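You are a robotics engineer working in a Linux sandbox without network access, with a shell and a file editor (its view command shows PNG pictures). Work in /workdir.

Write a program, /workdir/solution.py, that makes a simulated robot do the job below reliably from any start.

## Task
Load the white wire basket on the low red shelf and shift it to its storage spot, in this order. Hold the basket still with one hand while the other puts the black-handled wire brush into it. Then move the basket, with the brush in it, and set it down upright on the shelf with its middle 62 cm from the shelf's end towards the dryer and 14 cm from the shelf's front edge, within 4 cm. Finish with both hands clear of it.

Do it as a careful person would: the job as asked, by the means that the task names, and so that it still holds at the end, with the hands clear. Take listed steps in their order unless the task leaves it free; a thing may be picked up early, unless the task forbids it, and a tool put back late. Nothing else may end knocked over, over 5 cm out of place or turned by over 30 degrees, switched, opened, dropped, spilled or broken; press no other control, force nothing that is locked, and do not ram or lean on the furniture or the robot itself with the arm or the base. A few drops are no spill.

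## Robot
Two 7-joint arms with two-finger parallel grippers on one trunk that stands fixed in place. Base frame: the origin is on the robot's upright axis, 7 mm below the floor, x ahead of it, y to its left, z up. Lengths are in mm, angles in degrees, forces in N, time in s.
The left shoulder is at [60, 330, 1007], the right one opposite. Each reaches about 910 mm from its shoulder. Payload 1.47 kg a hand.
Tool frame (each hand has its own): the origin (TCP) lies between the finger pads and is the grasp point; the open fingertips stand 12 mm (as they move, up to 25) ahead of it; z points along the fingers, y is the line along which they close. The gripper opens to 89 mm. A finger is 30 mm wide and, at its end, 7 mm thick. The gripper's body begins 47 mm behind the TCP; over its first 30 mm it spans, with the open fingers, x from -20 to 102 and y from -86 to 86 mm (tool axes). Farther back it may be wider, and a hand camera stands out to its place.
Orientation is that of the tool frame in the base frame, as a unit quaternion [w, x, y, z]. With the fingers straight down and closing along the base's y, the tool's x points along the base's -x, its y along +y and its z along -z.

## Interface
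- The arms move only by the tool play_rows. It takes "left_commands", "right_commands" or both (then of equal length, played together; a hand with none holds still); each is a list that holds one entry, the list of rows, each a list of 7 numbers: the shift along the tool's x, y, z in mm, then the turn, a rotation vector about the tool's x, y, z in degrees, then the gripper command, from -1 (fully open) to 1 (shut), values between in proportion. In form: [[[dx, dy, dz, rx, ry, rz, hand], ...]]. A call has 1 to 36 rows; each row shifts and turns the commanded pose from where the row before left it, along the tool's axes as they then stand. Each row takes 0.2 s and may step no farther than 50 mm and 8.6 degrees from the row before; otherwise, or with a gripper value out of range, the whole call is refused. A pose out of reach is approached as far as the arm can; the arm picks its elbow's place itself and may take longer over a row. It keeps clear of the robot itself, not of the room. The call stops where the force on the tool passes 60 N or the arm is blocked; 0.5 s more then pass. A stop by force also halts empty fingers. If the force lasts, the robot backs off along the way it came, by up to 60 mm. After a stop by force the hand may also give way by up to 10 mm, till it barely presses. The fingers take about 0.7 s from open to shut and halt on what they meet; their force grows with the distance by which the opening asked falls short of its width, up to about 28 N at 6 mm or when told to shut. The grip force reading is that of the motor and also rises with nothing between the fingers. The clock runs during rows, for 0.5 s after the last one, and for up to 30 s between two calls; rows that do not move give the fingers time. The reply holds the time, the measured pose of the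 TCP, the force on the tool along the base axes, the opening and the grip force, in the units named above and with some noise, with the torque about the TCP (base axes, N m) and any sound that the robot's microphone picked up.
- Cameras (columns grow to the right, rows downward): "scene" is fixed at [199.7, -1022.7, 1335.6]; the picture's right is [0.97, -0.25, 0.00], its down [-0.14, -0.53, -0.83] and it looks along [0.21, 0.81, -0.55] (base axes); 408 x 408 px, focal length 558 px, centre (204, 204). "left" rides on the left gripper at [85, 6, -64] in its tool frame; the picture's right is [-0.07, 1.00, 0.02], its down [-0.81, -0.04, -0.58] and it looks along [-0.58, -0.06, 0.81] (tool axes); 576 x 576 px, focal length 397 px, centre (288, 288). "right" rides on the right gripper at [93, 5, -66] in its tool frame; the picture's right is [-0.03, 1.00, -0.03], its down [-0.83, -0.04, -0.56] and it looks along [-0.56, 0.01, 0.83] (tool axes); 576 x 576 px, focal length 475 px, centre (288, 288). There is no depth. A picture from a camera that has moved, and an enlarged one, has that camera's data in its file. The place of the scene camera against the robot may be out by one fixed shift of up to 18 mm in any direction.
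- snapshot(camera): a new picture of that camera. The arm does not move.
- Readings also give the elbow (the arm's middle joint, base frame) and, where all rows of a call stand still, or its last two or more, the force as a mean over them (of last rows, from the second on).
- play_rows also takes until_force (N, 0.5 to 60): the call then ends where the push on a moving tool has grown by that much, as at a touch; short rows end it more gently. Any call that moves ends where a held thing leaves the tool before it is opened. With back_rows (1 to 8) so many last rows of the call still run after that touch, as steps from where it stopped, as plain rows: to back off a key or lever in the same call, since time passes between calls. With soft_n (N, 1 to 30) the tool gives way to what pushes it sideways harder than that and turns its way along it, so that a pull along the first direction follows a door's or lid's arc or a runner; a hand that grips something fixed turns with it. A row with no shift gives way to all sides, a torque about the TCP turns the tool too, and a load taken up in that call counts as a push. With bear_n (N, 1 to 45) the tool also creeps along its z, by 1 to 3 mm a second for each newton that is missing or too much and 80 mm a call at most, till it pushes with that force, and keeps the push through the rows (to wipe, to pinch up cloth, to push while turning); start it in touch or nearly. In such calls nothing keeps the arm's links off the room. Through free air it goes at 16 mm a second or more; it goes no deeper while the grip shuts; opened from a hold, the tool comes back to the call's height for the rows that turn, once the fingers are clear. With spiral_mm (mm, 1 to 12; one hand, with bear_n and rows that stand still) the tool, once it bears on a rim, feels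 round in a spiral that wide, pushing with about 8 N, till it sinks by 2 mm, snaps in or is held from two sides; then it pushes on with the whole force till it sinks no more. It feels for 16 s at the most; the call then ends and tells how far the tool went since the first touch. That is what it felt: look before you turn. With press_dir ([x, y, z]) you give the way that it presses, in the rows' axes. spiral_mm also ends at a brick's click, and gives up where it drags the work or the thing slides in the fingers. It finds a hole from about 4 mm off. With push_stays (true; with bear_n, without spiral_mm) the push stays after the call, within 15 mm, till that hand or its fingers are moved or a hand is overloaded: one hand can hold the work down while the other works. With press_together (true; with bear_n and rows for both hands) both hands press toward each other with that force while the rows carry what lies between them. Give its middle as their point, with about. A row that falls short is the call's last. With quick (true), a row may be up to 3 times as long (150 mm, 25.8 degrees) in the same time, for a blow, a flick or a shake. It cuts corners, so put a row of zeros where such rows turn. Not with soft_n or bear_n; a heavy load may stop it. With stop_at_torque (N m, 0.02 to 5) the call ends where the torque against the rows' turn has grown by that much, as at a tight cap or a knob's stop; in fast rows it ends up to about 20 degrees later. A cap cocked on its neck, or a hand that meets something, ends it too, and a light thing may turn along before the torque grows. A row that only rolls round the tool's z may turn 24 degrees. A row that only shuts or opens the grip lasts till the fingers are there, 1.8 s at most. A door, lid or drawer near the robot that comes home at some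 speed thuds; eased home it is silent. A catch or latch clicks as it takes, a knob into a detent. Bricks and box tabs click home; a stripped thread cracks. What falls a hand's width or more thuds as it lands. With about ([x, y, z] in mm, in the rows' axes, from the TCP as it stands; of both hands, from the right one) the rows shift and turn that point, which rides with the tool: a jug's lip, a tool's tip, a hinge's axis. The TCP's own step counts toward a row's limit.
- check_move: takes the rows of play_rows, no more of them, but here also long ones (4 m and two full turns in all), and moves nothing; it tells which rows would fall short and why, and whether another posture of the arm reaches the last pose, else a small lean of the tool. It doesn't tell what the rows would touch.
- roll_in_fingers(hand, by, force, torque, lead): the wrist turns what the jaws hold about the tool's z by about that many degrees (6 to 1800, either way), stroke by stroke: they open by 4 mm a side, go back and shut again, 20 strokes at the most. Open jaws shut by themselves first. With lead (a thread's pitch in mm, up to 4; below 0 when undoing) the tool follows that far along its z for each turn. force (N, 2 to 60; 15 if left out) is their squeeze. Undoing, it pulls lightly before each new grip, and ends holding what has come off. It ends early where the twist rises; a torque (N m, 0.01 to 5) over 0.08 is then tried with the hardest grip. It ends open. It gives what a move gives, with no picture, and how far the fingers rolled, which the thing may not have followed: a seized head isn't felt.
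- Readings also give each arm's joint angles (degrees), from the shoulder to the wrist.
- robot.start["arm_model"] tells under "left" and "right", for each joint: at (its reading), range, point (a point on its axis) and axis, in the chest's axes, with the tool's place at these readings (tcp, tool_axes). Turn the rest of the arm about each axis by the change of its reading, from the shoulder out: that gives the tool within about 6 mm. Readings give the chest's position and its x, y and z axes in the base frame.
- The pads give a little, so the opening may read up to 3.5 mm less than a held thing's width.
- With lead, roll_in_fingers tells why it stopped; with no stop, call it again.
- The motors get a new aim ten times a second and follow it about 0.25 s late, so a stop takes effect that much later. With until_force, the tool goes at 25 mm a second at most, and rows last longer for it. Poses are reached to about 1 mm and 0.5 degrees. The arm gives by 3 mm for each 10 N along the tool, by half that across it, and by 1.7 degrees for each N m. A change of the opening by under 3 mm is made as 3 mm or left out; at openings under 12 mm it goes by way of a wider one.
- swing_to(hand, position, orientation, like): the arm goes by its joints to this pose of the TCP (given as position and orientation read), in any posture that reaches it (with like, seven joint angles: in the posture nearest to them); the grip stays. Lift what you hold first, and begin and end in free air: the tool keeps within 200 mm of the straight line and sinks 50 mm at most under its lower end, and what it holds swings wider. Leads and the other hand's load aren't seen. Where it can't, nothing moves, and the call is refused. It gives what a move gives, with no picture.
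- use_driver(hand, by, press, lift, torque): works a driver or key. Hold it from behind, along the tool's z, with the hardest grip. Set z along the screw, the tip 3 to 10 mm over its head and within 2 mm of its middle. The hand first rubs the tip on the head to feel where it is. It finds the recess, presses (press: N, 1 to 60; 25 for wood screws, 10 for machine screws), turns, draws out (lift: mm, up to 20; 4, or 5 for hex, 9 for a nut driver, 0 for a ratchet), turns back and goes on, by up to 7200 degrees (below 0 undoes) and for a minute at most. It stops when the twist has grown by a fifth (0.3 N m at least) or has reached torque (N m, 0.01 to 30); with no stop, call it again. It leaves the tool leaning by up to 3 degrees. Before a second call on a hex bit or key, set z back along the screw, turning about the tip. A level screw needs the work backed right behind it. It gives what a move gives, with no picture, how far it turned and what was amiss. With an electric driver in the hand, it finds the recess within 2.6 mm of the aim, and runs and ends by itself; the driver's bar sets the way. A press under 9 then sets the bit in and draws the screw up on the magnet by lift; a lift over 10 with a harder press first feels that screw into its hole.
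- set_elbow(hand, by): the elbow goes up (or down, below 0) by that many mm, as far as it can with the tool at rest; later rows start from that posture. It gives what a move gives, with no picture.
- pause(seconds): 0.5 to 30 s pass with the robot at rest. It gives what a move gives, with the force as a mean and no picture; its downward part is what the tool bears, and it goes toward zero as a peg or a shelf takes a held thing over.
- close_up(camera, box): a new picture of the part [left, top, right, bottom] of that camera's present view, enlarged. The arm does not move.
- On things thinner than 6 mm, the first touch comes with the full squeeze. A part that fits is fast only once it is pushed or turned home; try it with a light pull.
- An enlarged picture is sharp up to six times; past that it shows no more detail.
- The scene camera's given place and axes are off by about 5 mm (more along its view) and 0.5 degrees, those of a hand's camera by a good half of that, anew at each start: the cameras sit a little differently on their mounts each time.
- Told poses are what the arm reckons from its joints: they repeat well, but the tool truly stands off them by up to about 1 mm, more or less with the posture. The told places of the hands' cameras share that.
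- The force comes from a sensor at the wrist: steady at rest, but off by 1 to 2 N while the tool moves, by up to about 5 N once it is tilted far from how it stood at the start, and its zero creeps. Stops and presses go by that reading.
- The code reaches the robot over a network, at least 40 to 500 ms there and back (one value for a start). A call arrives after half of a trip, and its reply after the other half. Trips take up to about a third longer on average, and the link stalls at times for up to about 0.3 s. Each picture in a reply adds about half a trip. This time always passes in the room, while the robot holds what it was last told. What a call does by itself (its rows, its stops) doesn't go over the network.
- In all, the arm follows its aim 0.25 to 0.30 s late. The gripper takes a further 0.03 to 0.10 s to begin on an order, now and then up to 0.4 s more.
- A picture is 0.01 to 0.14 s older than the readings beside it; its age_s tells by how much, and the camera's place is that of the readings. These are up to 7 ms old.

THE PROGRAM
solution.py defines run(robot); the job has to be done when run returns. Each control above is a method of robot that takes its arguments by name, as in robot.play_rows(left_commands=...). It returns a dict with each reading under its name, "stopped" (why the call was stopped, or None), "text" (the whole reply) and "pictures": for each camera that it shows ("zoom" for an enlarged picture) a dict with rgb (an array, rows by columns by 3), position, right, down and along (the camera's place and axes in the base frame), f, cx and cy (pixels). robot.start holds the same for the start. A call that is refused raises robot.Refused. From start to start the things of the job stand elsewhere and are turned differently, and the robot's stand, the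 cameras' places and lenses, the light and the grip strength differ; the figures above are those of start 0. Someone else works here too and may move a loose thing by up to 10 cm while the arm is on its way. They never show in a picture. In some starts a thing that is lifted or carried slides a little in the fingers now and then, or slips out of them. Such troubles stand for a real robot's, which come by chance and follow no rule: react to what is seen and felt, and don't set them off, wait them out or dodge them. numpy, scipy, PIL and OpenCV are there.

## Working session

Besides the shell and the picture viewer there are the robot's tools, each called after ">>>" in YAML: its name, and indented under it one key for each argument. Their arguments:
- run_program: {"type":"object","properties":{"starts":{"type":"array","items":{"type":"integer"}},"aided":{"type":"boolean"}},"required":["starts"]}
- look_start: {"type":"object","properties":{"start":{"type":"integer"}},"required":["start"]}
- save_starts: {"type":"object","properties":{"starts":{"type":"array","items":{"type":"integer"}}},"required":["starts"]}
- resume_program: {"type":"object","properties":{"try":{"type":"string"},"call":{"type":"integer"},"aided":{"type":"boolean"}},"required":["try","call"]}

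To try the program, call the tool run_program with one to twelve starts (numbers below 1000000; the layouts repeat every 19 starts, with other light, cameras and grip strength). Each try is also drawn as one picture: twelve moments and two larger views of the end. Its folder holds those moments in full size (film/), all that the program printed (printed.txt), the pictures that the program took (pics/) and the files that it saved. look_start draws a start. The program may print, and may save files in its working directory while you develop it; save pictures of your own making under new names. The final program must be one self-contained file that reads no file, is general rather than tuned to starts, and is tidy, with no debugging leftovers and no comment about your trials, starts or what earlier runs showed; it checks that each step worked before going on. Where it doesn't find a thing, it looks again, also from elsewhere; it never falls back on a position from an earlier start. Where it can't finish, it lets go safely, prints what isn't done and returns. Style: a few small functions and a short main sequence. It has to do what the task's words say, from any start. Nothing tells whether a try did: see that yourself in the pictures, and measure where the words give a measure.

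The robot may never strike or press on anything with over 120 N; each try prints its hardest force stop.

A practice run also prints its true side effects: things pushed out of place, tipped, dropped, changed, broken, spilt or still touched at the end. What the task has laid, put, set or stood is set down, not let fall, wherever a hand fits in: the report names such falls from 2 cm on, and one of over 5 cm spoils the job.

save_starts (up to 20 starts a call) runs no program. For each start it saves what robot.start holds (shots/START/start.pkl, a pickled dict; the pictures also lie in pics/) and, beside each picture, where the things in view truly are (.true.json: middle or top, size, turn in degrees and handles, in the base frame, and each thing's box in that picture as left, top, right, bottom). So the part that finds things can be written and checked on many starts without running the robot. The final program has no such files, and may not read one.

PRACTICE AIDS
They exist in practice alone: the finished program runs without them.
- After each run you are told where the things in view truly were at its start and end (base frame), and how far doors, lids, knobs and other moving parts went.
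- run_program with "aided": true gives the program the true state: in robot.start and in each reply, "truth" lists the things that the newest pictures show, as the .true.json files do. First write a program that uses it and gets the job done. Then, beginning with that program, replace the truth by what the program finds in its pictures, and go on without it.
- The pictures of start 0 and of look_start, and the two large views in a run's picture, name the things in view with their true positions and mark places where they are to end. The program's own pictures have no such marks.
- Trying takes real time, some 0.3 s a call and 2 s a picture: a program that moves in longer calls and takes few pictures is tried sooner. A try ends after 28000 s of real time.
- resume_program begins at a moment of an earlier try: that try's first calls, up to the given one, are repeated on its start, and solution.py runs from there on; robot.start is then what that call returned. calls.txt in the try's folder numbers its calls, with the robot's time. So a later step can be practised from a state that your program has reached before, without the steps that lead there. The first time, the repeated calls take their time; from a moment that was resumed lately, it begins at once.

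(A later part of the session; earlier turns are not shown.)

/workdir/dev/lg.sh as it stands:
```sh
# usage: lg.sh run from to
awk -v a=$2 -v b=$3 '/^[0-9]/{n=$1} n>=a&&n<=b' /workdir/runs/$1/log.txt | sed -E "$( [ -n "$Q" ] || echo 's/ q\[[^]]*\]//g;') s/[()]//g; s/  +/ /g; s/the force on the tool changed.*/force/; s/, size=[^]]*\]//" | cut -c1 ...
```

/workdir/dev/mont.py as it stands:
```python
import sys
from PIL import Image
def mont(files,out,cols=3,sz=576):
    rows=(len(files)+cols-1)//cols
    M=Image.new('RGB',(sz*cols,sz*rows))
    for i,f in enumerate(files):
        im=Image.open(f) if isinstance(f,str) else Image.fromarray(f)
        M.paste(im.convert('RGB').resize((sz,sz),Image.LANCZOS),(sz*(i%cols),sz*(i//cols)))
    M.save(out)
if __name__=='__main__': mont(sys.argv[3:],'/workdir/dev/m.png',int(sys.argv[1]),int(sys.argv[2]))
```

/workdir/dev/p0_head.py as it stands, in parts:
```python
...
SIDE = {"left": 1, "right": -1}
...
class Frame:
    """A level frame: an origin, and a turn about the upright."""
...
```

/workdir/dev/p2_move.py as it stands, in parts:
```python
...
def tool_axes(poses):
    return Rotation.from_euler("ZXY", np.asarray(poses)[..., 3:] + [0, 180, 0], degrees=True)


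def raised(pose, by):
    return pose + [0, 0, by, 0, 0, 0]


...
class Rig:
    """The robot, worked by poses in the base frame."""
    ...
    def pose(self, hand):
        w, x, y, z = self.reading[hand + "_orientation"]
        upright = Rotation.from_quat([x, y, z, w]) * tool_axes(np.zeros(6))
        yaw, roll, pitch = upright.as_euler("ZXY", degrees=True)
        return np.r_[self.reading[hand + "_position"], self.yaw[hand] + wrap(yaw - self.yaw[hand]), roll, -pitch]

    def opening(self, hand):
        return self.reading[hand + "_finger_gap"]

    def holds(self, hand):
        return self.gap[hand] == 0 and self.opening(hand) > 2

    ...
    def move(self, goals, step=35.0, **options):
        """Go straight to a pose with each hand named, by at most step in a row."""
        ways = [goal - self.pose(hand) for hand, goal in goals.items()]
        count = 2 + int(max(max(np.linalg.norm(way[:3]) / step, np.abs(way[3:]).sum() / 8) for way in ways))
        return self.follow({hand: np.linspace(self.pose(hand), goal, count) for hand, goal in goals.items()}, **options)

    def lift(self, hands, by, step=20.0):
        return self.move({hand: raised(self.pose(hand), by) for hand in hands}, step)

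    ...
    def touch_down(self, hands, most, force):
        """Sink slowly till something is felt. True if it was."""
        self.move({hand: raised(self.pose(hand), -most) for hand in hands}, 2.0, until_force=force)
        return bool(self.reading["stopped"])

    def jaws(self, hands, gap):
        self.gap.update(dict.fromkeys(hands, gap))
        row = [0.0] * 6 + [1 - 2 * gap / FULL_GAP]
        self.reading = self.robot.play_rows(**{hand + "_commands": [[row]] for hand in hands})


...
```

```bash
cd /workdir && for s in 0 14; do grep -E "INHAND|_watch" runs/015_start$s/log.txt | grep -v snap | sed -E 's/ q\[[^]]*\]//g' | cut -c1-130; echo; done; python3 - <<'E'
import pickle,sys
sys.path.insert(0,'dev')
from mont import mont
P=[p for s in(0,14) for p in pickle.load(open(f'runs/015_start{s}/pics.pkl','rb')) if '_watch' in p['tag']]
mont([p['rgb'] for p in P],'dev/m.png',5,260)
E
```

```text
1 t6.1 _watch<first_look |l 450 220 960 a 0 -0 22 F 0.0 -0.2 -0.1 g 88.8 |r 450 -220 960 a 0 0 22 F 0.0 0.1 0.1 g 88.8
4 t11.7 _watch<survey |l 527 271 951 a -3 -0 25 F 0.1 -0.1 -0.1 g 88.8 |r 505 -150 952 a -3 0 25 F -0.1 -0.3 0.0 g 88.8
7 t15.5 _watch<survey |l 523 160 951 a -3 -0 25 F 0.2 0.0 0.0 g 88.8 |r 498 -307 952 a -3 0 25 F -0.2 -0.1 -0.2 g 88.8
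10 t18.6 _watch<survey |l 516 50 951 a -3 0 25 F -0.3 -0.1 -0.3 g 88.8 |r 488 -468 952 a -3 -0 25 F -0.1 -0.2 0.3 g 88.8
13 t28.1 _watch<rise_to |l 516 51 959 a -3 0 25 F 0.4 -0.3 -0.2 g 88.8
14 t29.8 _watch<travel |l 520 157 960 a -3 0 25 F 0.0 -0.3 0.1 g 88.8
15 t31.8 _watch<rise_to |r 488 -469 959 a -3 -0 25 F -0.4 0.0 0.0 g 88.8
16 t34.5 _watch<travel |r 502 -223 959 a -3 -0 25 F 0.0 -0.5 -0.1 g 88.8
20 t43.8 _watch<travel |l 456 301 839 a 9 -0 15 F 0.0 -0.1 0.2 g 50.2
21 t45.8 _watch<travel |l 455 302 704 a 9 0 15 F 0.1 0.1 0.0 g 50.2
23 t48.2 _watch<take_end |l 455 302 685 a 10 0 15 F 0.2 0.1 0.2 g 50.2
24 t51.3 _watch<take_end |l 455 302 634 a 9 -0 15 F 0.2 0.0 0.1 g 50.2
28 t58.6 _watch<travel |r 482 -278 838 a 78 0 0 F 0.4 -0.3 -0.5 g 50.2
30 t62.4 _watch<travel |r 484 -288 839 a 78 0 0 F 0.1 -0.1 -0.3 g 50.2
31 t65.9 _watch<take_brush |r 485 -291 556 a 78 -0 -0 F -0.1 -0.1 -0.3 g 50.2
33 t69.3 _watch<take_brush |r 484 -288 516 a 78 -0 -0 F 0.3 -0.3 -0.4 g 50.2
34 t72.2 _watch<touch_down |r 485 -289 500 a 78 -0 -0 F 0.0 -0.3 0.2 g 50.2 STOP row 11 (right hand): the force on the tool change
35 t73.4 _watch<lift |r 484 -289 502 a 78 -0 -0 F -0.2 -0.2 -0.3 g 50.2
38 t77.5 _watch<rise_to |r 485 -289 550 a 78 0 -0 F 0.1 -0.3 -1.2 g 18.2
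    INHAND [ 23.2 -12.9  15.7] tilt 0 grip 27.6 M [-0.01, 0.02, 0.01]
40 t79.4 _watch<rise_to |r 484 -289 598 a 78 0 -0 F -0.1 -0.2 -1.5 g 18.2
    INHAND [ 22.8 -11.8  16.4] tilt 0 grip 28.3 M [-0.02, 0.0, 0.0]
42 t81.3 _watch<rise_to |r 484 -290 647 a 78 0 -0 F 0.3 -0.2 -0.4 g 0.0 STOP row 2 (right hand): the held thing left the tool; t t
    INHAND [ 24.7 -12.7 161.4] tilt 0 grip 20.0 M [0.04, 0.04, 0.0]
44 t83.2 _watch<touch_down |l 455 302 633 a 9 -2 15 F 0.4 1.2 0.1 g 14.5 STOP row 3 (left hand): the force on the tool changed by
46 t89.2 _watch<rise_to |l 454 300 957 a 9 -1 15 F -0.2 0.0 -0.2 g 49.5 |r 483 -288 957 a 78 0 -0 F 0.0 -0.3 -0.2 g 49.5

1 t6.0 _watch<first_look |l 450 221 959 a -0 -0 22 F 0.0 0.0 -0.3 g 88.8 |r 449 -220 960 a -0 -0 22 F -0.3 -0.1 0.0 g 88.8
4 t12.5 _watch<survey |l 644 -150 950 a -41 -0 24 F 0.3 0.2 0.3 g 88.8 |r 368 -466 951 a -41 -0 25 F 0.2 0.2 0.1 g 88.8
7 t16.3 _watch<survey |l 571 -232 951 a -41 0 25 F 0.6 0.1 0.3 g 88.8 |r 264 -586 952 a -41 -0 25 F -0.2 0.5 0.3 g 88.8
10 t19.3 _watch<survey |l 500 -314 952 a -41 0 25 F 0.8 0.1 0.1 g 88.8 |r 157 -707 950 a -41 0 25 F 0.3 0.6 -0.1 g 88.8
13 t29.5 _watch<travel |l 569 -234 950 a -41 -0 25 F -0.1 -0.4 0.2 g 88.8
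14 t32.4 _watch<travel |r 322 -518 953 a -41 0 25 F -0.1 0.5 0.1 g 88.8
18 t43.5 _watch<travel |l 727 -60 831 a -37 -0 35 F 0.1 -0.6 -0.1 g 50.0
19 t46.2 _watch<travel |l 730 -58 698 a -37 0 35 F 0.5 -0.5 -0.1 g 50.0
21 t48.7 _watch<take_end |l 727 -58 676 a -36 0 35 F 0.5 -0.2 0.1 g 50.0
22 t51.8 _watch<take_end |l 728 -60 627 a -37 0 35 F 0.7 -0.3 0.2 g 50.0
26 t61.6 _watch<travel |r 299 -523 831 a 105 0 0 F -0.2 0.1 0.2 g 50.0
28 t65.7 _watch<travel |r 298 -526 832 a 106 -0 -0 F -0.4 0.3 0.1 g 50.0
29 t69.0 _watch<take_brush |r 297 -526 548 a 106 0 -0 F -0.4 0.2 -0.1 g 50.0
31 t72.1 _watch<take_brush |r 298 -524 509 a 106 0 0 F -0.3 0.0 0.2 g 50.0
32 t75.3 _watch<touch_down |r 299 -525 492 a 106 0 0 F -0.5 0.1 0.8 g 50.0 STOP row 11 (right hand): the force on the tool changed
33 t76.4 _watch<lift |r 299 -525 494 a 106 0 0 F -0.2 0.3 0.2 g 50.0
36 t79.8 _watch<rise_to |r 298 -524 542 a 106 -0 0 F -0.4 0.3 -0.7 g 18.0
    INHAND [ 13.9 -12.   16.5] tilt 0 grip 26.0 M [-0.06, -0.07, 0.0]
38 t81.7 _watch<rise_to |r 298 -525 591 a 105 -0 0 F -0.3 0.1 -0.8 g 18.0
    INHAND [ 13.3 -11.8  16.8] tilt 0 grip 26.4 M [-0.05, -0.07, 0.0]
40 t83.5 _watch<rise_to |r 298 -525 641 a 105 -0 0 F -0.1 0.3 -0.7 g 18.0
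    INHAND [ 13.6 -12.6  16.6] tilt 0 grip 25.9 M [-0.06, -0.03, -0.01]
42 t85.6 _watch<rise_to |r 298 -525 689 a 105 -0 0 F 0.1 0.3 -0.9 g 18.0
    INHAND [ 13.4 -12.   15.9] tilt 0 grip 26.0 M [-0.08, 0.01, 0.0]
44 t87.2 _watch<rise_to |r 298 -525 713 a 105 -0 0 F 0.0 0.3 -0.8 g 18.0
    INHAND [ 13.6 -12.   15.9] tilt 0 grip 26.2 M [-0.07, -0.02, 0.01]
46 t89.1 _watch<carry_brush |r 337 -487 713 a 105 -0 0 F -0.1 0.0 -1.0 g 18.0
    INHAND [ 14.4 -11.6  16.8] tilt 0 grip 26.0 M [-0.02, -0.04, 0.0]
48 t91.0 _watch<carry_brush |r 377 -448 713 a 105 -0 0 F -0.4 0.7 -0.7 g 18.0
    INHAND [ 14.1 -12.4  16.7] tilt 0 grip 26.2 M [-0.12, -0.07, 0.0]
50 t92.8 _watch<travel |r 416 -409 713 a 94 -0 -0 F -0.2 0.2 -0.6 g 18.0
    INHAND [ 14.4 -12.9  16.7] tilt 0 grip 26.0 M [-0.04, -0.06, 0.0]
52 t94.6 _watch<travel |r 455 -371 712 a 81 -0 -0 F -0.1 -0.3 -1.0 g 18.0
    INHAND [ 14.4 -12.9  17.3] tilt 2 grip 26.1 M [0.0, -0.02, 0.0]
54 t96.4 _watch<travel |r 493 -332 712 a 69 -0 -0 F -0.5 0.7 -0.8 g 18.0
    INHAND [ 14.5 -12.3  16.4] tilt 2 grip 25.9 M [-0.15, -0.07, 0.0]
56 t98.7 _watch<travel |r 533 -293 712 a 57 -0 -0 F -0.1 0.1 0.3 g 0.0 STOP row 2 (right hand): the held thing left the tool; t th
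    INHAND [ 44.5 -17.6 227.9] tilt 0 grip 20.7 M [-0.01, -0.01, 0.0]
58 t100.0 _watch<touch_down |l 727 -60 626 a -37 -1 35 F 0.0 0.0 1.4 g 14.4 STOP row 1 (right hand): the held thing left the tool;
60 t105.0 _watch<rise_to |l 726 -60 932 a -37 -1 35 F 0.6 -0.1 0.3 g 50.0 |r 532 -293 933 a 57 -0 -0 F -0.3 0.9 -0.3 g 50.0
```

View /workdir/dev/m.png

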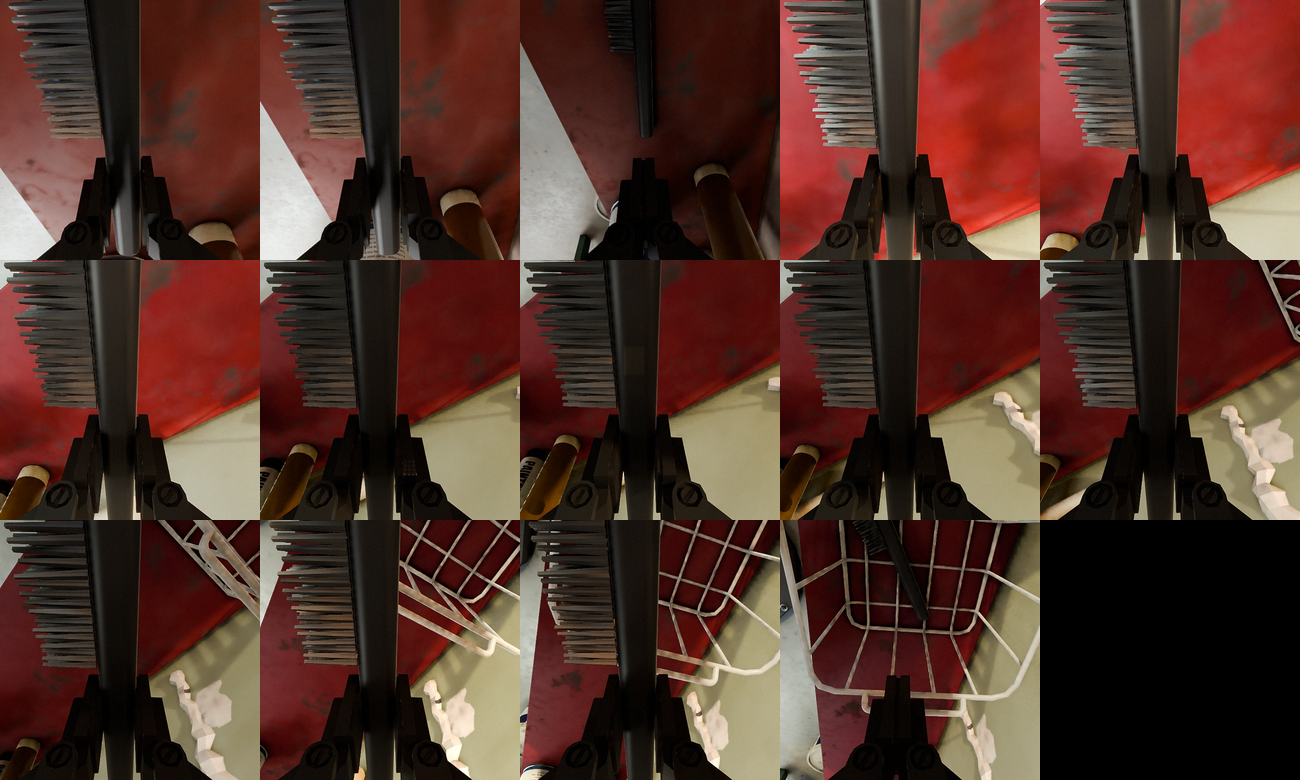

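```bash
cd /workdir && sh dev/lg.sh 014_start0 40 58 | grep -v plan_transfer | cut -c1-150; grep -n thud runs/014_start0/log.txt | cut -c1-40; python3 - <<'E'
import pickle,sys
sys.path.insert(0,'dev')
from mont import mont
P=pickle.load(open('runs/014_start0/pics.pkl','rb'))
mont([P[i]['rgb'] for i in(15,16)],'dev/m.png',2,480)
E
```

```text
40 t78.0 travel<carry_brush |r 485 -93 720 a 78 -0 -0 F 0.3 -0.3 -0.5 g 0.0 STOP row 4 right hand: the held thing left the tool; t
41 t79.4 touch_down<let_go |l 454 302 632 a 9 -2 14 F -0.2 -0.3 -0.1 g 14.5 STOP row 2 left hand: force
42 t80.9 jaws<let_go |l 454 302 632 a 9 -2 14 F 0.1 -0.1 -0.1 g 50.2 |r 485 -93 720 a 78 -0 -0 F 0.3 -0.1 -0.7 g 49.5
43 t83.8 rise_to<stand_back |l 454 301 838 a 9 -1 14 F 0.1 -0.6 0.2 g 50.2 |r 485 -93 838 a 78 -0 -0 F 0.2 -0.3 -0.4 g 49.5
44 t85.7 rise_to<travel |r 485 -94 958 a 78 -0 -0 F 0.2 -0.2 -0.3 g 49.5
45 t89.4 travel<stand_back |r 503 -221 957 a -3 0 25 F 0.1 0.1 -0.1 g 49.5
46 t91.5 rise_to<travel |l 454 301 959 a 9 -1 14 F -0.1 -0.1 -0.2 g 50.2
47 t93.6 travel<stand_back |l 521 158 957 a -3 0 25 F -0.2 0.1 -0.3 g 50.2
48 snap left #15 look<look_around
49 snap right #16 look<look_around
 fit_basket Basket[483. , 117.3, 481.2], yaw=8.45, 0.76
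 fit_brush Brush[ 510.6, -164.9, 487.3], yaw=50.68, length=186.72, side=-1, 1.61
 fit_brush Brush[ 511.9, -163.9, 487.3], yaw=-129.72, length=187.42, side=0, 1.40
 fit_brush Brush[ 518.8, -171.4, 487.3], yaw=40.06, length=187.75, side=1, 1.20
50 t99.4 jaws<take_end |l 520 158 957 a -3 0 25 F -0.1 -0.1 -0.1 g 50.2
51 t101.9 travel<take_end |l 456 302 837 a 8 -0 15 F -0.4 0.0 -0.2 g 50.2
52 t104.4 travel<take_end |l 456 302 705 a 9 0 15 F 0.0 -0.5 -0.2 g 50.2
53 snap left #17 look<take_end
 fit_basket Basket[482.2, 116.8, 480.5], yaw=8.34, 0.69
54 t106.7 take_end<put_brush_in |l 455 300 683 a 9 0 15 F -0.3 0.0 -0.2 g 50.2
55 t110.2 take_end<put_brush_in |l 455 301 633 a 8 -0 15 F 0.1 -0.1 -0.4 g 50.2
56 snap left #18 look<take_end
 fit_basket Basket[482. , 116.7, 480.7], yaw=8.33, 0.47
57 t112.7 jaws<take_end |l 455 302 634 a 8 -1 15 F 0.0 1.2 -0.5 g 14.5
58 t113.8 jaws<take_brush |r 502 -220 957 a -3 0 25 F 0.2 0.0 -0.1 g 49.5
```

View /workdir/dev/m.png

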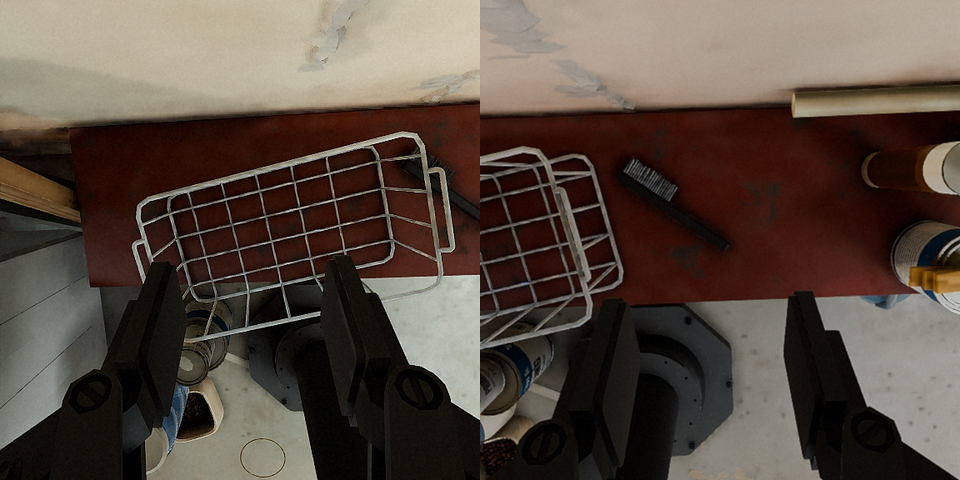

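```bash
cd /workdir && cat dev/p0_head.py dev/p1_see.py dev/p2_move.py > solution.py && cat > dev/exp_cmp.py <<'E'
np.set_printoptions(suppress=True,precision=1,linewidth=200)
def run(robot):
    rig=Rig(robot); h='right'
    rig.move({hand: np.array([450, 260 * side, 900, 0, 0, 22.]) for hand, side in SIDE.items()})
    def truth():
        return next((t for t in robot.snapshot(camera=h)['truth'] if 'brush' in t['name']),None)
    def inhand():
        t=truth(); q=rig.pose(h)
        return f"{tool_axes(q).inv().apply(t['centre']-q[:3]).round()} t{t['tilt']}" if t else '?'
    for i in range(12):
        head=i%2
        t=truth()
        if not t or t['tilt']>10: print('stop',t); break
        f=Frame(np.array(t['centre'],float),t['yaw'])
        g=f.pose([36,0,16,0,0,0] if head else [-2,-12,16,0,0,0])
        rig.jaws([h],66 if head else 40)
        rig.move({h:raised(g,100)}); rig.move({h:raised(g,12)}); rig.touch_down([h],25,3.0); rig.lift([h],2.5 if head else 1); rig.jaws([h],0)
        g=rig.pose(h); o=f"{'head' if head else 'handle'} gap {rig.opening(h)} {inhand()}"
        for k,goal in enumerate([raised(g,200),g+[0,50,200,0,0,0],raised(g,200),raised(g,4)]):
            rig.move({h:goal},25.)
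            if not rig.holds(h): o+=f' LOST in leg {k} at {(rig.pose(h)-g)[:3].round()}'; break
            if k in(0,3): o+=' | '+inhand()
        print(o)
        rig.jaws([h],66); rig.move({h:raised(g,200)})
E
cat dev/exp_cmp.py >> solution.py
```

```text
(no output)
```

>>> run_program:
  starts: [0]
  aided: true

```text
start 0: the program ran to its end; ended at 249 s after 158 calls; force stops 0; side effects: wire brush was let fall 4 cm into its place; picture: runs/016_start0/film.png
truly, at the start (base frame, mm): wire brush middle [474.0, -263.0, 486.0], turned 79.0 degrees; freezer basket middle [483.0, 119.0, 562.0], turned -170.0 degrees; low red shelf top [500.0, -369.0, 477.0], turned -3.0 degrees; wood filler tube middle [547.0, -462.0, 621.0], turned -49.0 degrees; stir stick middle [417.0, -558.0, 614.0], turned 2.0 degrees; stir stick middle [410.0, -550.0, 598.0], turned -6.0 degrees; painters caulk tube middle [555.0, -590.0, 621.0], turned -106.0 degrees
truly, at the end (base frame, mm): wire brush middle [479.0, -267.0, 486.0], turned 98.0 degrees; freezer basket middle [483.0, 119.0, 562.0], turned -170.0 degrees; low red shelf top [500.0, -369.0, 477.0], turned -3.0 degrees; wood filler tube middle [547.0, -462.0, 621.0], turned -49.0 degrees; stir stick middle [410.0, -550.0, 598.0], turned -6.0 degrees; stir stick middle [414.0, -554.0, 605.0], turned -2.0 degrees; stir stick middle [417.0, -558.0, 614.0], turned 2.0 degrees; enamel paint can middle [414.0, -530.0, 536.0], turned -83.0 degrees; painters caulk tube middle [555.0, -590.0, 621.0], turned -106.0 degrees
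truly, parts that move: caulking gun trigger turns from 0 (shut) to 20 (open) degrees: -0 at the start, -0 to -0 on the way, -0 at the end
handle gap 18.2 [  2. -12.  16.] t1 LOST in leg 0 at [-0.  0. 84.]
head gap 43.2 [-36.  -0.  15.] t0 | [-36.   0.  18.] t2 | [-36.   0.  17.] t1
handle gap 18.2 [  2. -12.  16.] t0 | [  3. -13.  20.] t3 | [  2. -13.  19.] t1
head gap 43.2 [-37.   0.  15.] t0 LOST in leg 0 at [ -2.   0. 105.]
handle gap 18.2 [  2. -12.  16.] t0 | [  3. -13.  17.] t0 LOST in leg 3 at [ 1.  0. 17.]
head gap 43.2 [-37.  -0.  15.] t0 LOST in leg 0 at [ -2.  -1. 109.]
handle gap 18.2 [  2. -13.  16.] t0 LOST in leg 0 at [-0.  0. 78.]
head gap 43.2 [-37.  -0.  15.] t0 | [-38. -10. 213.] t0 LOST in leg 1 at [ -1.  50. 199.]
handle gap 18.2 [  3. -13.  16.] t0 | [  2. -13.  17.] t0 | [  3. -12.  18.] t2
head gap 43.2 [-35.   0.  15.] t0 | [-36.   0.  15.] t0 LOST in leg 3 at [-0. -0. 89.]
handle gap 18.2 [  3. -13.  16.] t0 LOST in leg 0 at [ -1.   1. 113.]
head gap 43.2 [-36.   0.  15.] t0 LOST in leg 0 at [ -1.  -0. 104.]
```

```bash
cd /workdir && cat dev/p0_head.py dev/p1_see.py dev/p2_move.py > solution.py && cat > dev/exp_deep.py <<'E'
np.set_printoptions(suppress=True,precision=1,linewidth=200)
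def run(robot):
    rig=Rig(robot); h='right'; l='left'
    rig.move({hand: np.array([450, 260 * side, 900, 0, 0, 22.]) for hand, side in SIDE.items()})
    def truth():
        return next((t for t in robot.snapshot(camera=h)['truth'] if 'brush' in t['name']),None)
    def inhand():
        t=truth(); q=rig.pose(h)
        return f"{tool_axes(q).inv().apply(t['centre']-q[:3]).round()} t{t['tilt']}" if t else '?'
    for i in range(7):
        t=truth()
        if not t or t['tilt']>10: print('stop',t); break
        f=Frame(np.array(t['centre'],float),t['yaw'])
        gl=f.pose([68,0,19,0,0,-20]); g=f.pose([-4,-12,25,-180,0,-8])
        rig.jaws([l],66); rig.jaws([h],40)
        rig.move({h:raised(g,350)+[0,-40,0,0,0,0]}) if i==0 else None
        rig.move({h:raised(g,120)+[0,-10,0,0,0,0]})
        if i==0: rig.move({l:raised(gl,300)+[0,100,0,0,0,0]})
        rig.move({l:raised(gl,200)+[0,30,0,0,0,0]})
        ok=rig.move({l:raised(gl,12)},20.); 
        if not ok: print('left short',rig.pose(l)-gl,rig.reading['stopped']); break
        rig.touch_down([l],25,3.0); rig.lift([l],3); rig.jaws([l],0); rig.lift([l],28,8)
        ok=rig.move({h:g},15.); rig.jaws([h],0); rig.jaws([l],66)
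        rig.move({l:raised(gl,200)+[0,30,0,0,0,0]}); rig.move({l:raised(gl,260)+[0,200,0,0,0,0]})
        g=rig.pose(h); o=f"{ok} gap {rig.opening(h)} {inhand()}"
        for k,goal in enumerate([raised(g,180),g+[0,50,180,0,0,0],raised(g,180),raised(g,-6)]):
            rig.move({h:goal},25.)
            if not rig.holds(h): o+=f' LOST in leg {k} at {(rig.pose(h)-g)[:3].round()}'; break
            if k in(0,3): o+=' | '+inhand()
        print(o)
        rig.jaws([h],40); rig.move({h:raised(g,120)})
E
cat dev/exp_deep.py >> solution.py
```

```text
(no output)
```

>>> run_program:
  starts: [0]
  aided: true

```text
start 0: the program ran to its end; ended at 25 s after 9 calls; force stops 1, the hardest at 75 N; side effects: the hand isn't clear of freezer basket; picture: runs/017_start0/film.png
truly, at the start (base frame, mm): wire brush middle [474.0, -263.0, 486.0], turned 79.0 degrees; freezer basket middle [483.0, 119.0, 562.0], turned -170.0 degrees; low red shelf top [500.0, -369.0, 477.0], turned -3.0 degrees; wood filler tube middle [547.0, -462.0, 621.0], turned -49.0 degrees; stir stick middle [417.0, -558.0, 614.0], turned 2.0 degrees; stir stick middle [410.0, -550.0, 598.0], turned -6.0 degrees; painters caulk tube middle [555.0, -590.0, 621.0], turned -106.0 degrees
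truly, at the end (base frame, mm): wire brush middle [474.0, -263.0, 486.0], turned 79.0 degrees; freezer basket middle [488.0, 107.0, 562.0], turned -170.0 degrees; low red shelf top [500.0, -369.0, 477.0], turned -3.0 degrees; wood filler tube middle [547.0, -462.0, 621.0], turned -49.0 degrees; enamel paint can middle [414.0, -530.0, 536.0], turned -83.0 degrees; stir stick middle [410.0, -550.0, 598.0], turned -6.0 degrees; stir stick middle [417.0, -558.0, 614.0], turned 2.0 degrees; painters caulk tube middle [555.0, -590.0, 621.0], turned -106.0 degrees
left short [ 18.5 -11.7  88.7   1.9  -3.9   9.7] stopped in row 10 (left hand): the force on the tool passed its limit at 75 N (the readings are from after the stop); the commanded pose is now the measured one
```

```bash
cd /workdir && python3 - <<'E'
s=open('dev/exp_deep.py').read()
s=s.replace("    for i in range(7):","""    e=np.array([455,302,634,9,0,15.]); rig.jaws([l],50); rig.move({l:raised(e,100)}); rig.move({l:e},10.); rig.jaws([l],0)
    rig.move({l:e+[10,130,3,0,0,0]},8.); rig.jaws([l],50); rig.lift([l],220)
    for i in range(7):""")
open('dev/exp_deep.py','w').write(s)
E
cat dev/p0_head.py dev/p1_see.py dev/p2_move.py dev/exp_deep.py > solution.py
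```

```text
(no output)
```

>>> run_program:
  starts: [0]
  aided: true

```text
start 0: the program ran to its end; ended at 43 s after 16 calls; force stops 0; side effects: none; picture: runs/018_start0/film.png
truly, at the start (base frame, mm): wire brush middle [474.0, -263.0, 486.0], turned 79.0 degrees; freezer basket middle [483.0, 119.0, 562.0], turned -170.0 degrees; low red shelf top [500.0, -369.0, 477.0], turned -3.0 degrees; wood filler tube middle [547.0, -462.0, 621.0], turned -49.0 degrees; stir stick middle [417.0, -558.0, 614.0], turned 2.0 degrees; stir stick middle [410.0, -550.0, 598.0], turned -6.0 degrees; painters caulk tube middle [555.0, -590.0, 621.0], turned -106.0 degrees
truly, at the end (base frame, mm): wire brush middle [474.0, -263.0, 486.0], turned 79.0 degrees; freezer basket middle [493.0, 249.0, 562.0], turned -171.0 degrees; low red shelf top [500.0, -369.0, 477.0], turned -3.0 degrees; wood filler tube middle [547.0, -462.0, 621.0], turned -49.0 degrees; enamel paint can middle [414.0, -530.0, 536.0], turned -83.0 degrees; stir stick middle [410.0, -550.0, 598.0], turned -6.0 degrees; stir stick middle [417.0, -558.0, 614.0], turned 2.0 degrees; painters caulk tube middle [555.0, -590.0, 621.0], turned -106.0 degrees
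left short [  1.   36.8 207.4   0.1   0.1   0. ] None
```

```bash
cd /workdir && python3 - <<'E'
s=open('dev/exp_deep.py').read()
s=s.replace("rig.move({h:raised(g,120)+[0,-10,0,0,0,0]})","rig.move({h:raised(g,340)}); rig.move({h:raised(g,340)+[0,-150,0,0,0,0]})")
s=s.replace("[68,0,19,0,0,-20]","[72,0,20,0,0,-27]").replace("-180,0,-8]","-180,0,-15]")
s=s.replace("ok=rig.move({h:g},15.);","rig.move({h:raised(g,340)+[0,-30,0,0,0,0]}); rig.move({h:raised(g,60)+[0,-20,0,0,0,0]}); ok=rig.move({h:g},15.)\n        if not ok: print('right short',rig.pose(h)-g,rig.reading['text'][:400]); break\n       ")
s=s.replace("print('left short',rig.pose(l)-gl,rig.reading['stopped'])","print('left short',rig.pose(l)-gl,rig.reading['text'][:400])")
open('dev/exp_deep.py','w').write(s)
E
cat dev/p0_head.py dev/p1_see.py dev/p2_move.py dev/exp_deep.py > solution.py; python3 -c "import solution"
```

```text
(no output)
```

>>> run_program:
  starts: [0]
  aided: true

```text
start 0: the program ran to its end; ended at 359 s after 199 calls; force stops 2, the hardest at 73 N; side effects: none; picture: runs/019_start0/film.png
truly, at the start (base frame, mm): wire brush middle [474.0, -263.0, 486.0], turned 79.0 degrees; freezer basket middle [483.0, 119.0, 562.0], turned -170.0 degrees; low red shelf top [500.0, -369.0, 477.0], turned -3.0 degrees; wood filler tube middle [547.0, -462.0, 621.0], turned -49.0 degrees; stir stick middle [417.0, -558.0, 614.0], turned 2.0 degrees; stir stick middle [410.0, -550.0, 598.0], turned -6.0 degrees; painters caulk tube middle [555.0, -590.0, 621.0], turned -106.0 degrees
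truly, at the end (base frame, mm): wire brush middle [469.0, -209.0, 486.0], turned 90.0 degrees; freezer basket middle [492.0, 250.0, 562.0], turned -171.0 degrees; low red shelf top [500.0, -369.0, 477.0], turned -3.0 degrees; wood filler tube middle [547.0, -462.0, 621.0], turned -49.0 degrees; enamel paint can middle [414.0, -530.0, 536.0], turned -83.0 degrees; stir stick middle [410.0, -550.0, 598.0], turned -6.0 degrees; stir stick middle [417.0, -558.0, 614.0], turned 2.0 degrees; painters caulk tube middle [555.0, -590.0, 621.0], turned -106.0 degrees
True gap 17.5 [-5. 13.  0.] t0 | [-11.  13.   2.] t37 | [-9. 12. -2.] t12
True gap 17.5 [-3. 12.  0.] t0 | [-4. 13. -0.] t0 | [-3. 13.  5.] t4
True gap 17.5 [-5. 12. -0.] t0 | [-4. 12. -0.] t0 | [-4. 14.  3.] t2
True gap 17.5 [-4. 12. -2.] t0 | [-4. 12.  3.] t3 | [-3. 12.  2.] t2
True gap 17.5 [-4. 13. -0.] t0 | [-4. 12.  0.] t0 | [-5. 12. -1.] t0
True gap 17.5 [-4. 12. -0.] t0 | [-4. 13.  2.] t2 | [-5. 12.  2.] t1
True gap 17.5 [-5. 13.  0.] t0 | [-4. 13.  1.] t0 | [-3. 13.  5.] t4
```

```bash
cd /workdir && sed -e 's/head=i%2/head=0/; s/range(12)/range(7)/; s/rig.move({h:goal},25.)/rig.move({h:goal},6.)/' dev/exp_cmp.py > dev/exp_slow.py && cat dev/p0_head.py dev/p1_see.py dev/p2_move.py dev/exp_slow.py > solution.py
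```

```text
(no output)
```

>>> run_program:
  starts: [0]
  aided: true

```text
start 0: the program ran to its end; ended at 220 s after 101 calls; force stops 0; side effects: none; picture: runs/020_start0/film.png
truly, at the start (base frame, mm): wire brush middle [474.0, -263.0, 486.0], turned 79.0 degrees; freezer basket middle [483.0, 119.0, 562.0], turned -170.0 degrees; low red shelf top [500.0, -369.0, 477.0], turned -3.0 degrees; wood filler tube middle [547.0, -462.0, 621.0], turned -49.0 degrees; stir stick middle [417.0, -558.0, 614.0], turned 2.0 degrees; stir stick middle [410.0, -550.0, 598.0], turned -6.0 degrees; painters caulk tube middle [555.0, -590.0, 621.0], turned -106.0 degrees
truly, at the end (base frame, mm): wire brush middle [498.0, -270.0, 486.0], turned 91.0 degrees; freezer basket middle [483.0, 119.0, 562.0], turned -170.0 degrees; low red shelf top [500.0, -369.0, 477.0], turned -3.0 degrees; wood filler tube middle [547.0, -462.0, 621.0], turned -49.0 degrees; stir stick middle [410.0, -550.0, 598.0], turned -6.0 degrees; stir stick middle [417.0, -558.0, 614.0], turned 2.0 degrees; stir stick middle [414.0, -554.0, 605.0], turned -2.0 degrees; enamel paint can middle [414.0, -530.0, 536.0], turned -83.0 degrees; painters caulk tube middle [555.0, -590.0, 621.0], turned -106.0 degrees
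handle gap 18.2 [  2. -12.  16.] t1 LOST in leg 0 at [-1.  1. 96.]
handle gap 18.2 [  2. -13.  16.] t0 LOST in leg 0 at [-1.  0. 40.]
handle gap 18.2 [  1. -13.  16.] t0 | [  1. -13.  17.] t0 | [  1. -13.  17.] t0
handle gap 18.2 [  1. -12.  16.] t0 | [  2. -13.  17.] t0 LOST in leg 3 at [ 1.  1. 69.]
handle gap 18.2 [  2. -12.  16.] t0 | [  3. -12.  17.] t0 LOST in leg 3 at [-0. -1. 65.]
handle gap 18.2 [  3. -13.  16.] t0 | [  2. -13.  32.] t2 | [  3. -12.  31.] t0
handle gap 18.2 [  2. -12.  16.] t0 | [  2. -13.  17.] t0 | [  2. -12.  17.] t0
```

View /workdir/runs/019_start0/film.png

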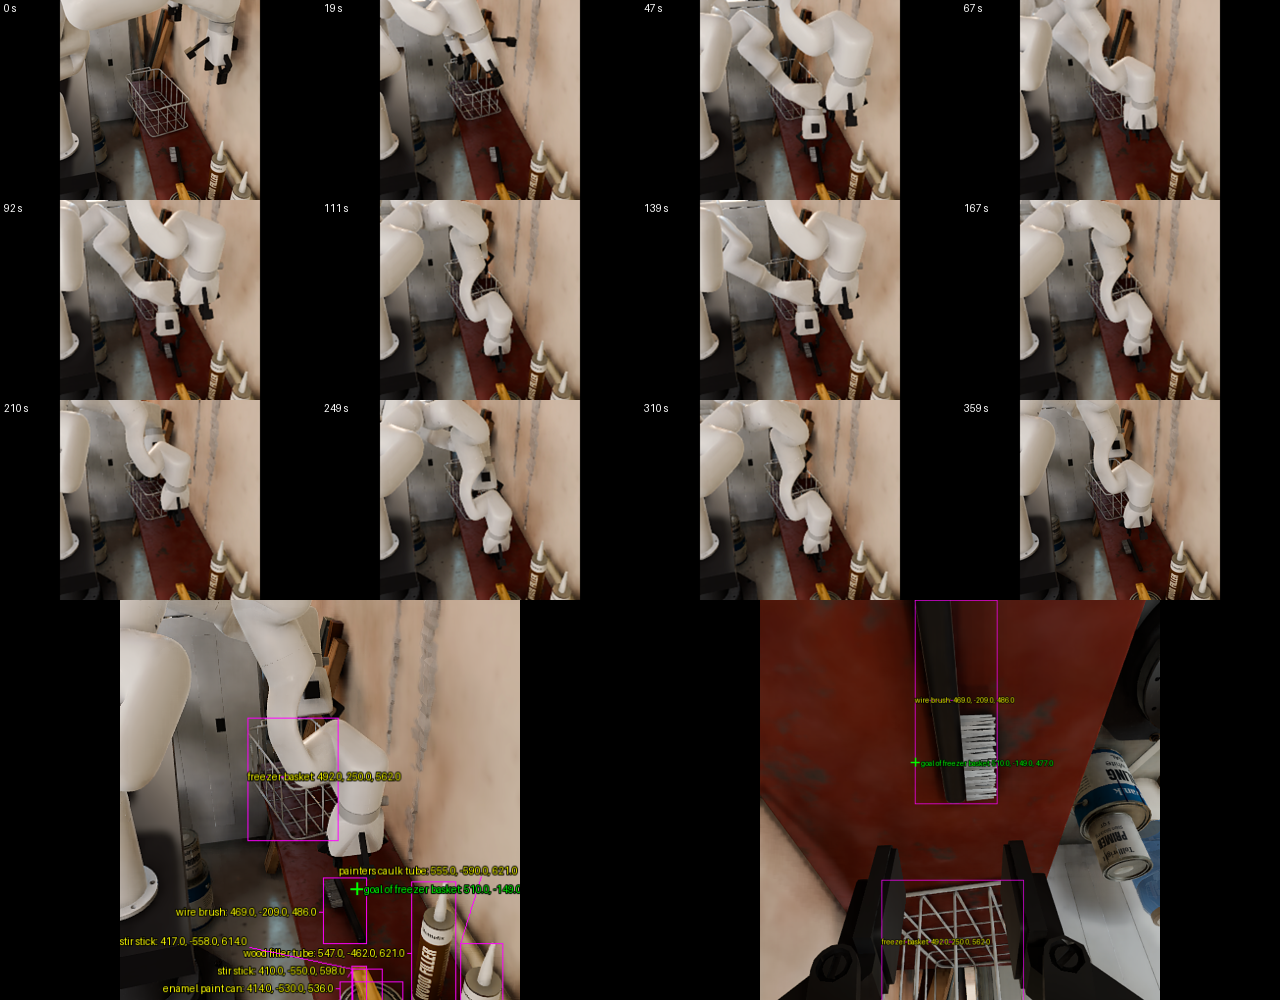

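```bash
cd /workdir && cat dev/test_plan.py | head -50; cat dev/test_see.py | head -20; python3 - <<'E'
import pickle,json,glob
s=pickle.load(open('/workdir/shots/0/start.pkl','rb'))
print(s['arm_model']['left']['range'])
print([(i,[round(pickle.load(open(f'/workdir/shots/{i}/start.pkl','rb'))[h+'_joint angles'][6]) for h in('left','right')]) for i in range(19)])
E
ls runs | tr '\n' ' '
```

```text
import json,pickle,time
exec(''.join(open(f'dev/{p}.py').read() for p in('p0_head','p1_see','p2_move')))
np.set_printoptions(suppress=True,precision=0,linewidth=200)
class R: pass
for s in range(19):
    T={}
    for c in('scene','left','right'):
        for x in json.load(open(f'shots/{s}/pics/000_{c}.true.json'))['things']: T.setdefault(x['name'],x)
    r=R(); r.start=pickle.load(open(f'shots/{s}/start.pkl','rb')); rig=Rig(r)
    sh=T['low red shelf']; S=Shelf(Frame(np.array(sh['top']),sh['yaw']).to_base([-140,840,0]),sh['yaw'],282)
    b=T['freezer basket']; B=Basket(np.array([*b['centre'][:2],sh['top'][2]+3.5]),S.yaw+wrap(b['yaw']-S.yaw,180),np.array(BASKET_SIZE))
    t=T['wire brush']; Br=Brush(Frame(np.array(t['centre']),t['yaw']).to_base([0,-12,0]),t['yaw'],190,1)
    cl=S.to_base(grid(np.arange(140,230,10),[-895],np.arange(0,290,15)).reshape(-1,3))
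    o=f'{s:2d}'
    for d in (0,100):
        u=-S.to_local(B.origin)[1]
        sc=Scene(S,replace(B,origin=B.origin+S.matrix()@[0,min(d,u-200),0]),cl); t0=time.time(); p,l,m=plan_transfer(rig,sc,'right',Br)
        P=np.array([p,l]); o+=f" | pick {p[3:]} lay {sc.basket.to_local(l[:3])[:2]} {l[3:]-[B.yaw,0,0]} room {sc.room_around(P)} reach {rig.spare_reach('right',P)} m {m:.1f}" if d==0 else f" || room {sc.room_around(P)[1]:.0f} reach {rig.spare_reach('right',P)[1]:.0f} m {m:.1f} left {plan_transfer(rig,sc,'left',Br)[2]:.1f}"
    print(o)
print(time.time()-t0)
import sys,glob,pickle,time
exec(open('dev/p0_head.py').read()+open('dev/p1_see.py').read())
np.set_printoptions(suppress=True,precision=1,linewidth=200)
def mkview(p):
    if p['cam']=='scene' or 'state' not in p: return View(p)
    st=p['state'];h=p['cam'];w,x,y,z=st[h+'_orientation'];R=Rotation.from_quat([x,y,z,w]);g=st[h+'_finger_gap']/2
    return View(p,[R.apply(grid([-19,19],[s*(g-4),s*(g+24)],[-45,28 if g<35 else 18]).reshape(-1,3))+st[h+'_position'] for s in(1,-1)])
Q=[]
_fb=fit_basket
def fit_basket(*a): r=_fb(*a); Q.append(round(float(r[1]),2)); return r
_fr=fit_brush
def fit_brush(*a): r=_fr(*a); Q.append(round(float(r[1]),2)); return r
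def q(): r=list(Q); Q.clear(); return r
if __name__=='__main__':
  for f in sorted(glob.glob('runs/00[78]_start*/pics.pkl')):
    P=pickle.load(open(f,'rb')); T={}
    for p in P:
        for t in p['truth']: T.setdefault(t['name'],t)
    sh=T['low red shelf']; TS=Frame(np.array(sh['top']),sh['yaw']); TS=Frame(TS.to_base([-140,840,0]),sh['yaw'])
    V=lambda tags,cams=('left','right','scene'):[mkview(p) for p in P if p['tag'] in tags and p['cam'] in cams]
[[-175.0, 175.0], [-116.0, 118.0], [-175.0, 175.0], [-3.0, 181.0], [-175.0, 175.0], [-95.0, 178.0], [-175.0, 175.0]]
[(0, [-160, -152]), (1, [-155, 130]), (2, [-161, 134]), (3, [154, -144]), (4, [-169, -144]), (5, [-160, -145]), (6, [-155, -144]), (7, [-165, -140]), (8, [128, -142]), (9, [-146, -142]), (10, [-166, -146]), (11, [-156, -145]), (12, [-156, -147]), (13, [-159, -141]), (14, [-137, 91]), (15, [-165, -147]), (16, [-148, -140]), (17, [-175, -145]), (18, [-157, -146])]
002_start1 003_start14 003_start8 004_start6 007_start14 007_start7 007_start8 008_start0 008_start1 008_start12 008_start13 008_start15 008_start16 008_start17 008_start3 008_start4 008_start5 008_start6 008_start9 009_start0 010_start0 011_start0 012_start0 013_start0 014_start0 014_start1 014_start14 014_start8 015_start0 015_start14 016_start0 017_start0 018_start0 019_start0 020_start0 
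```

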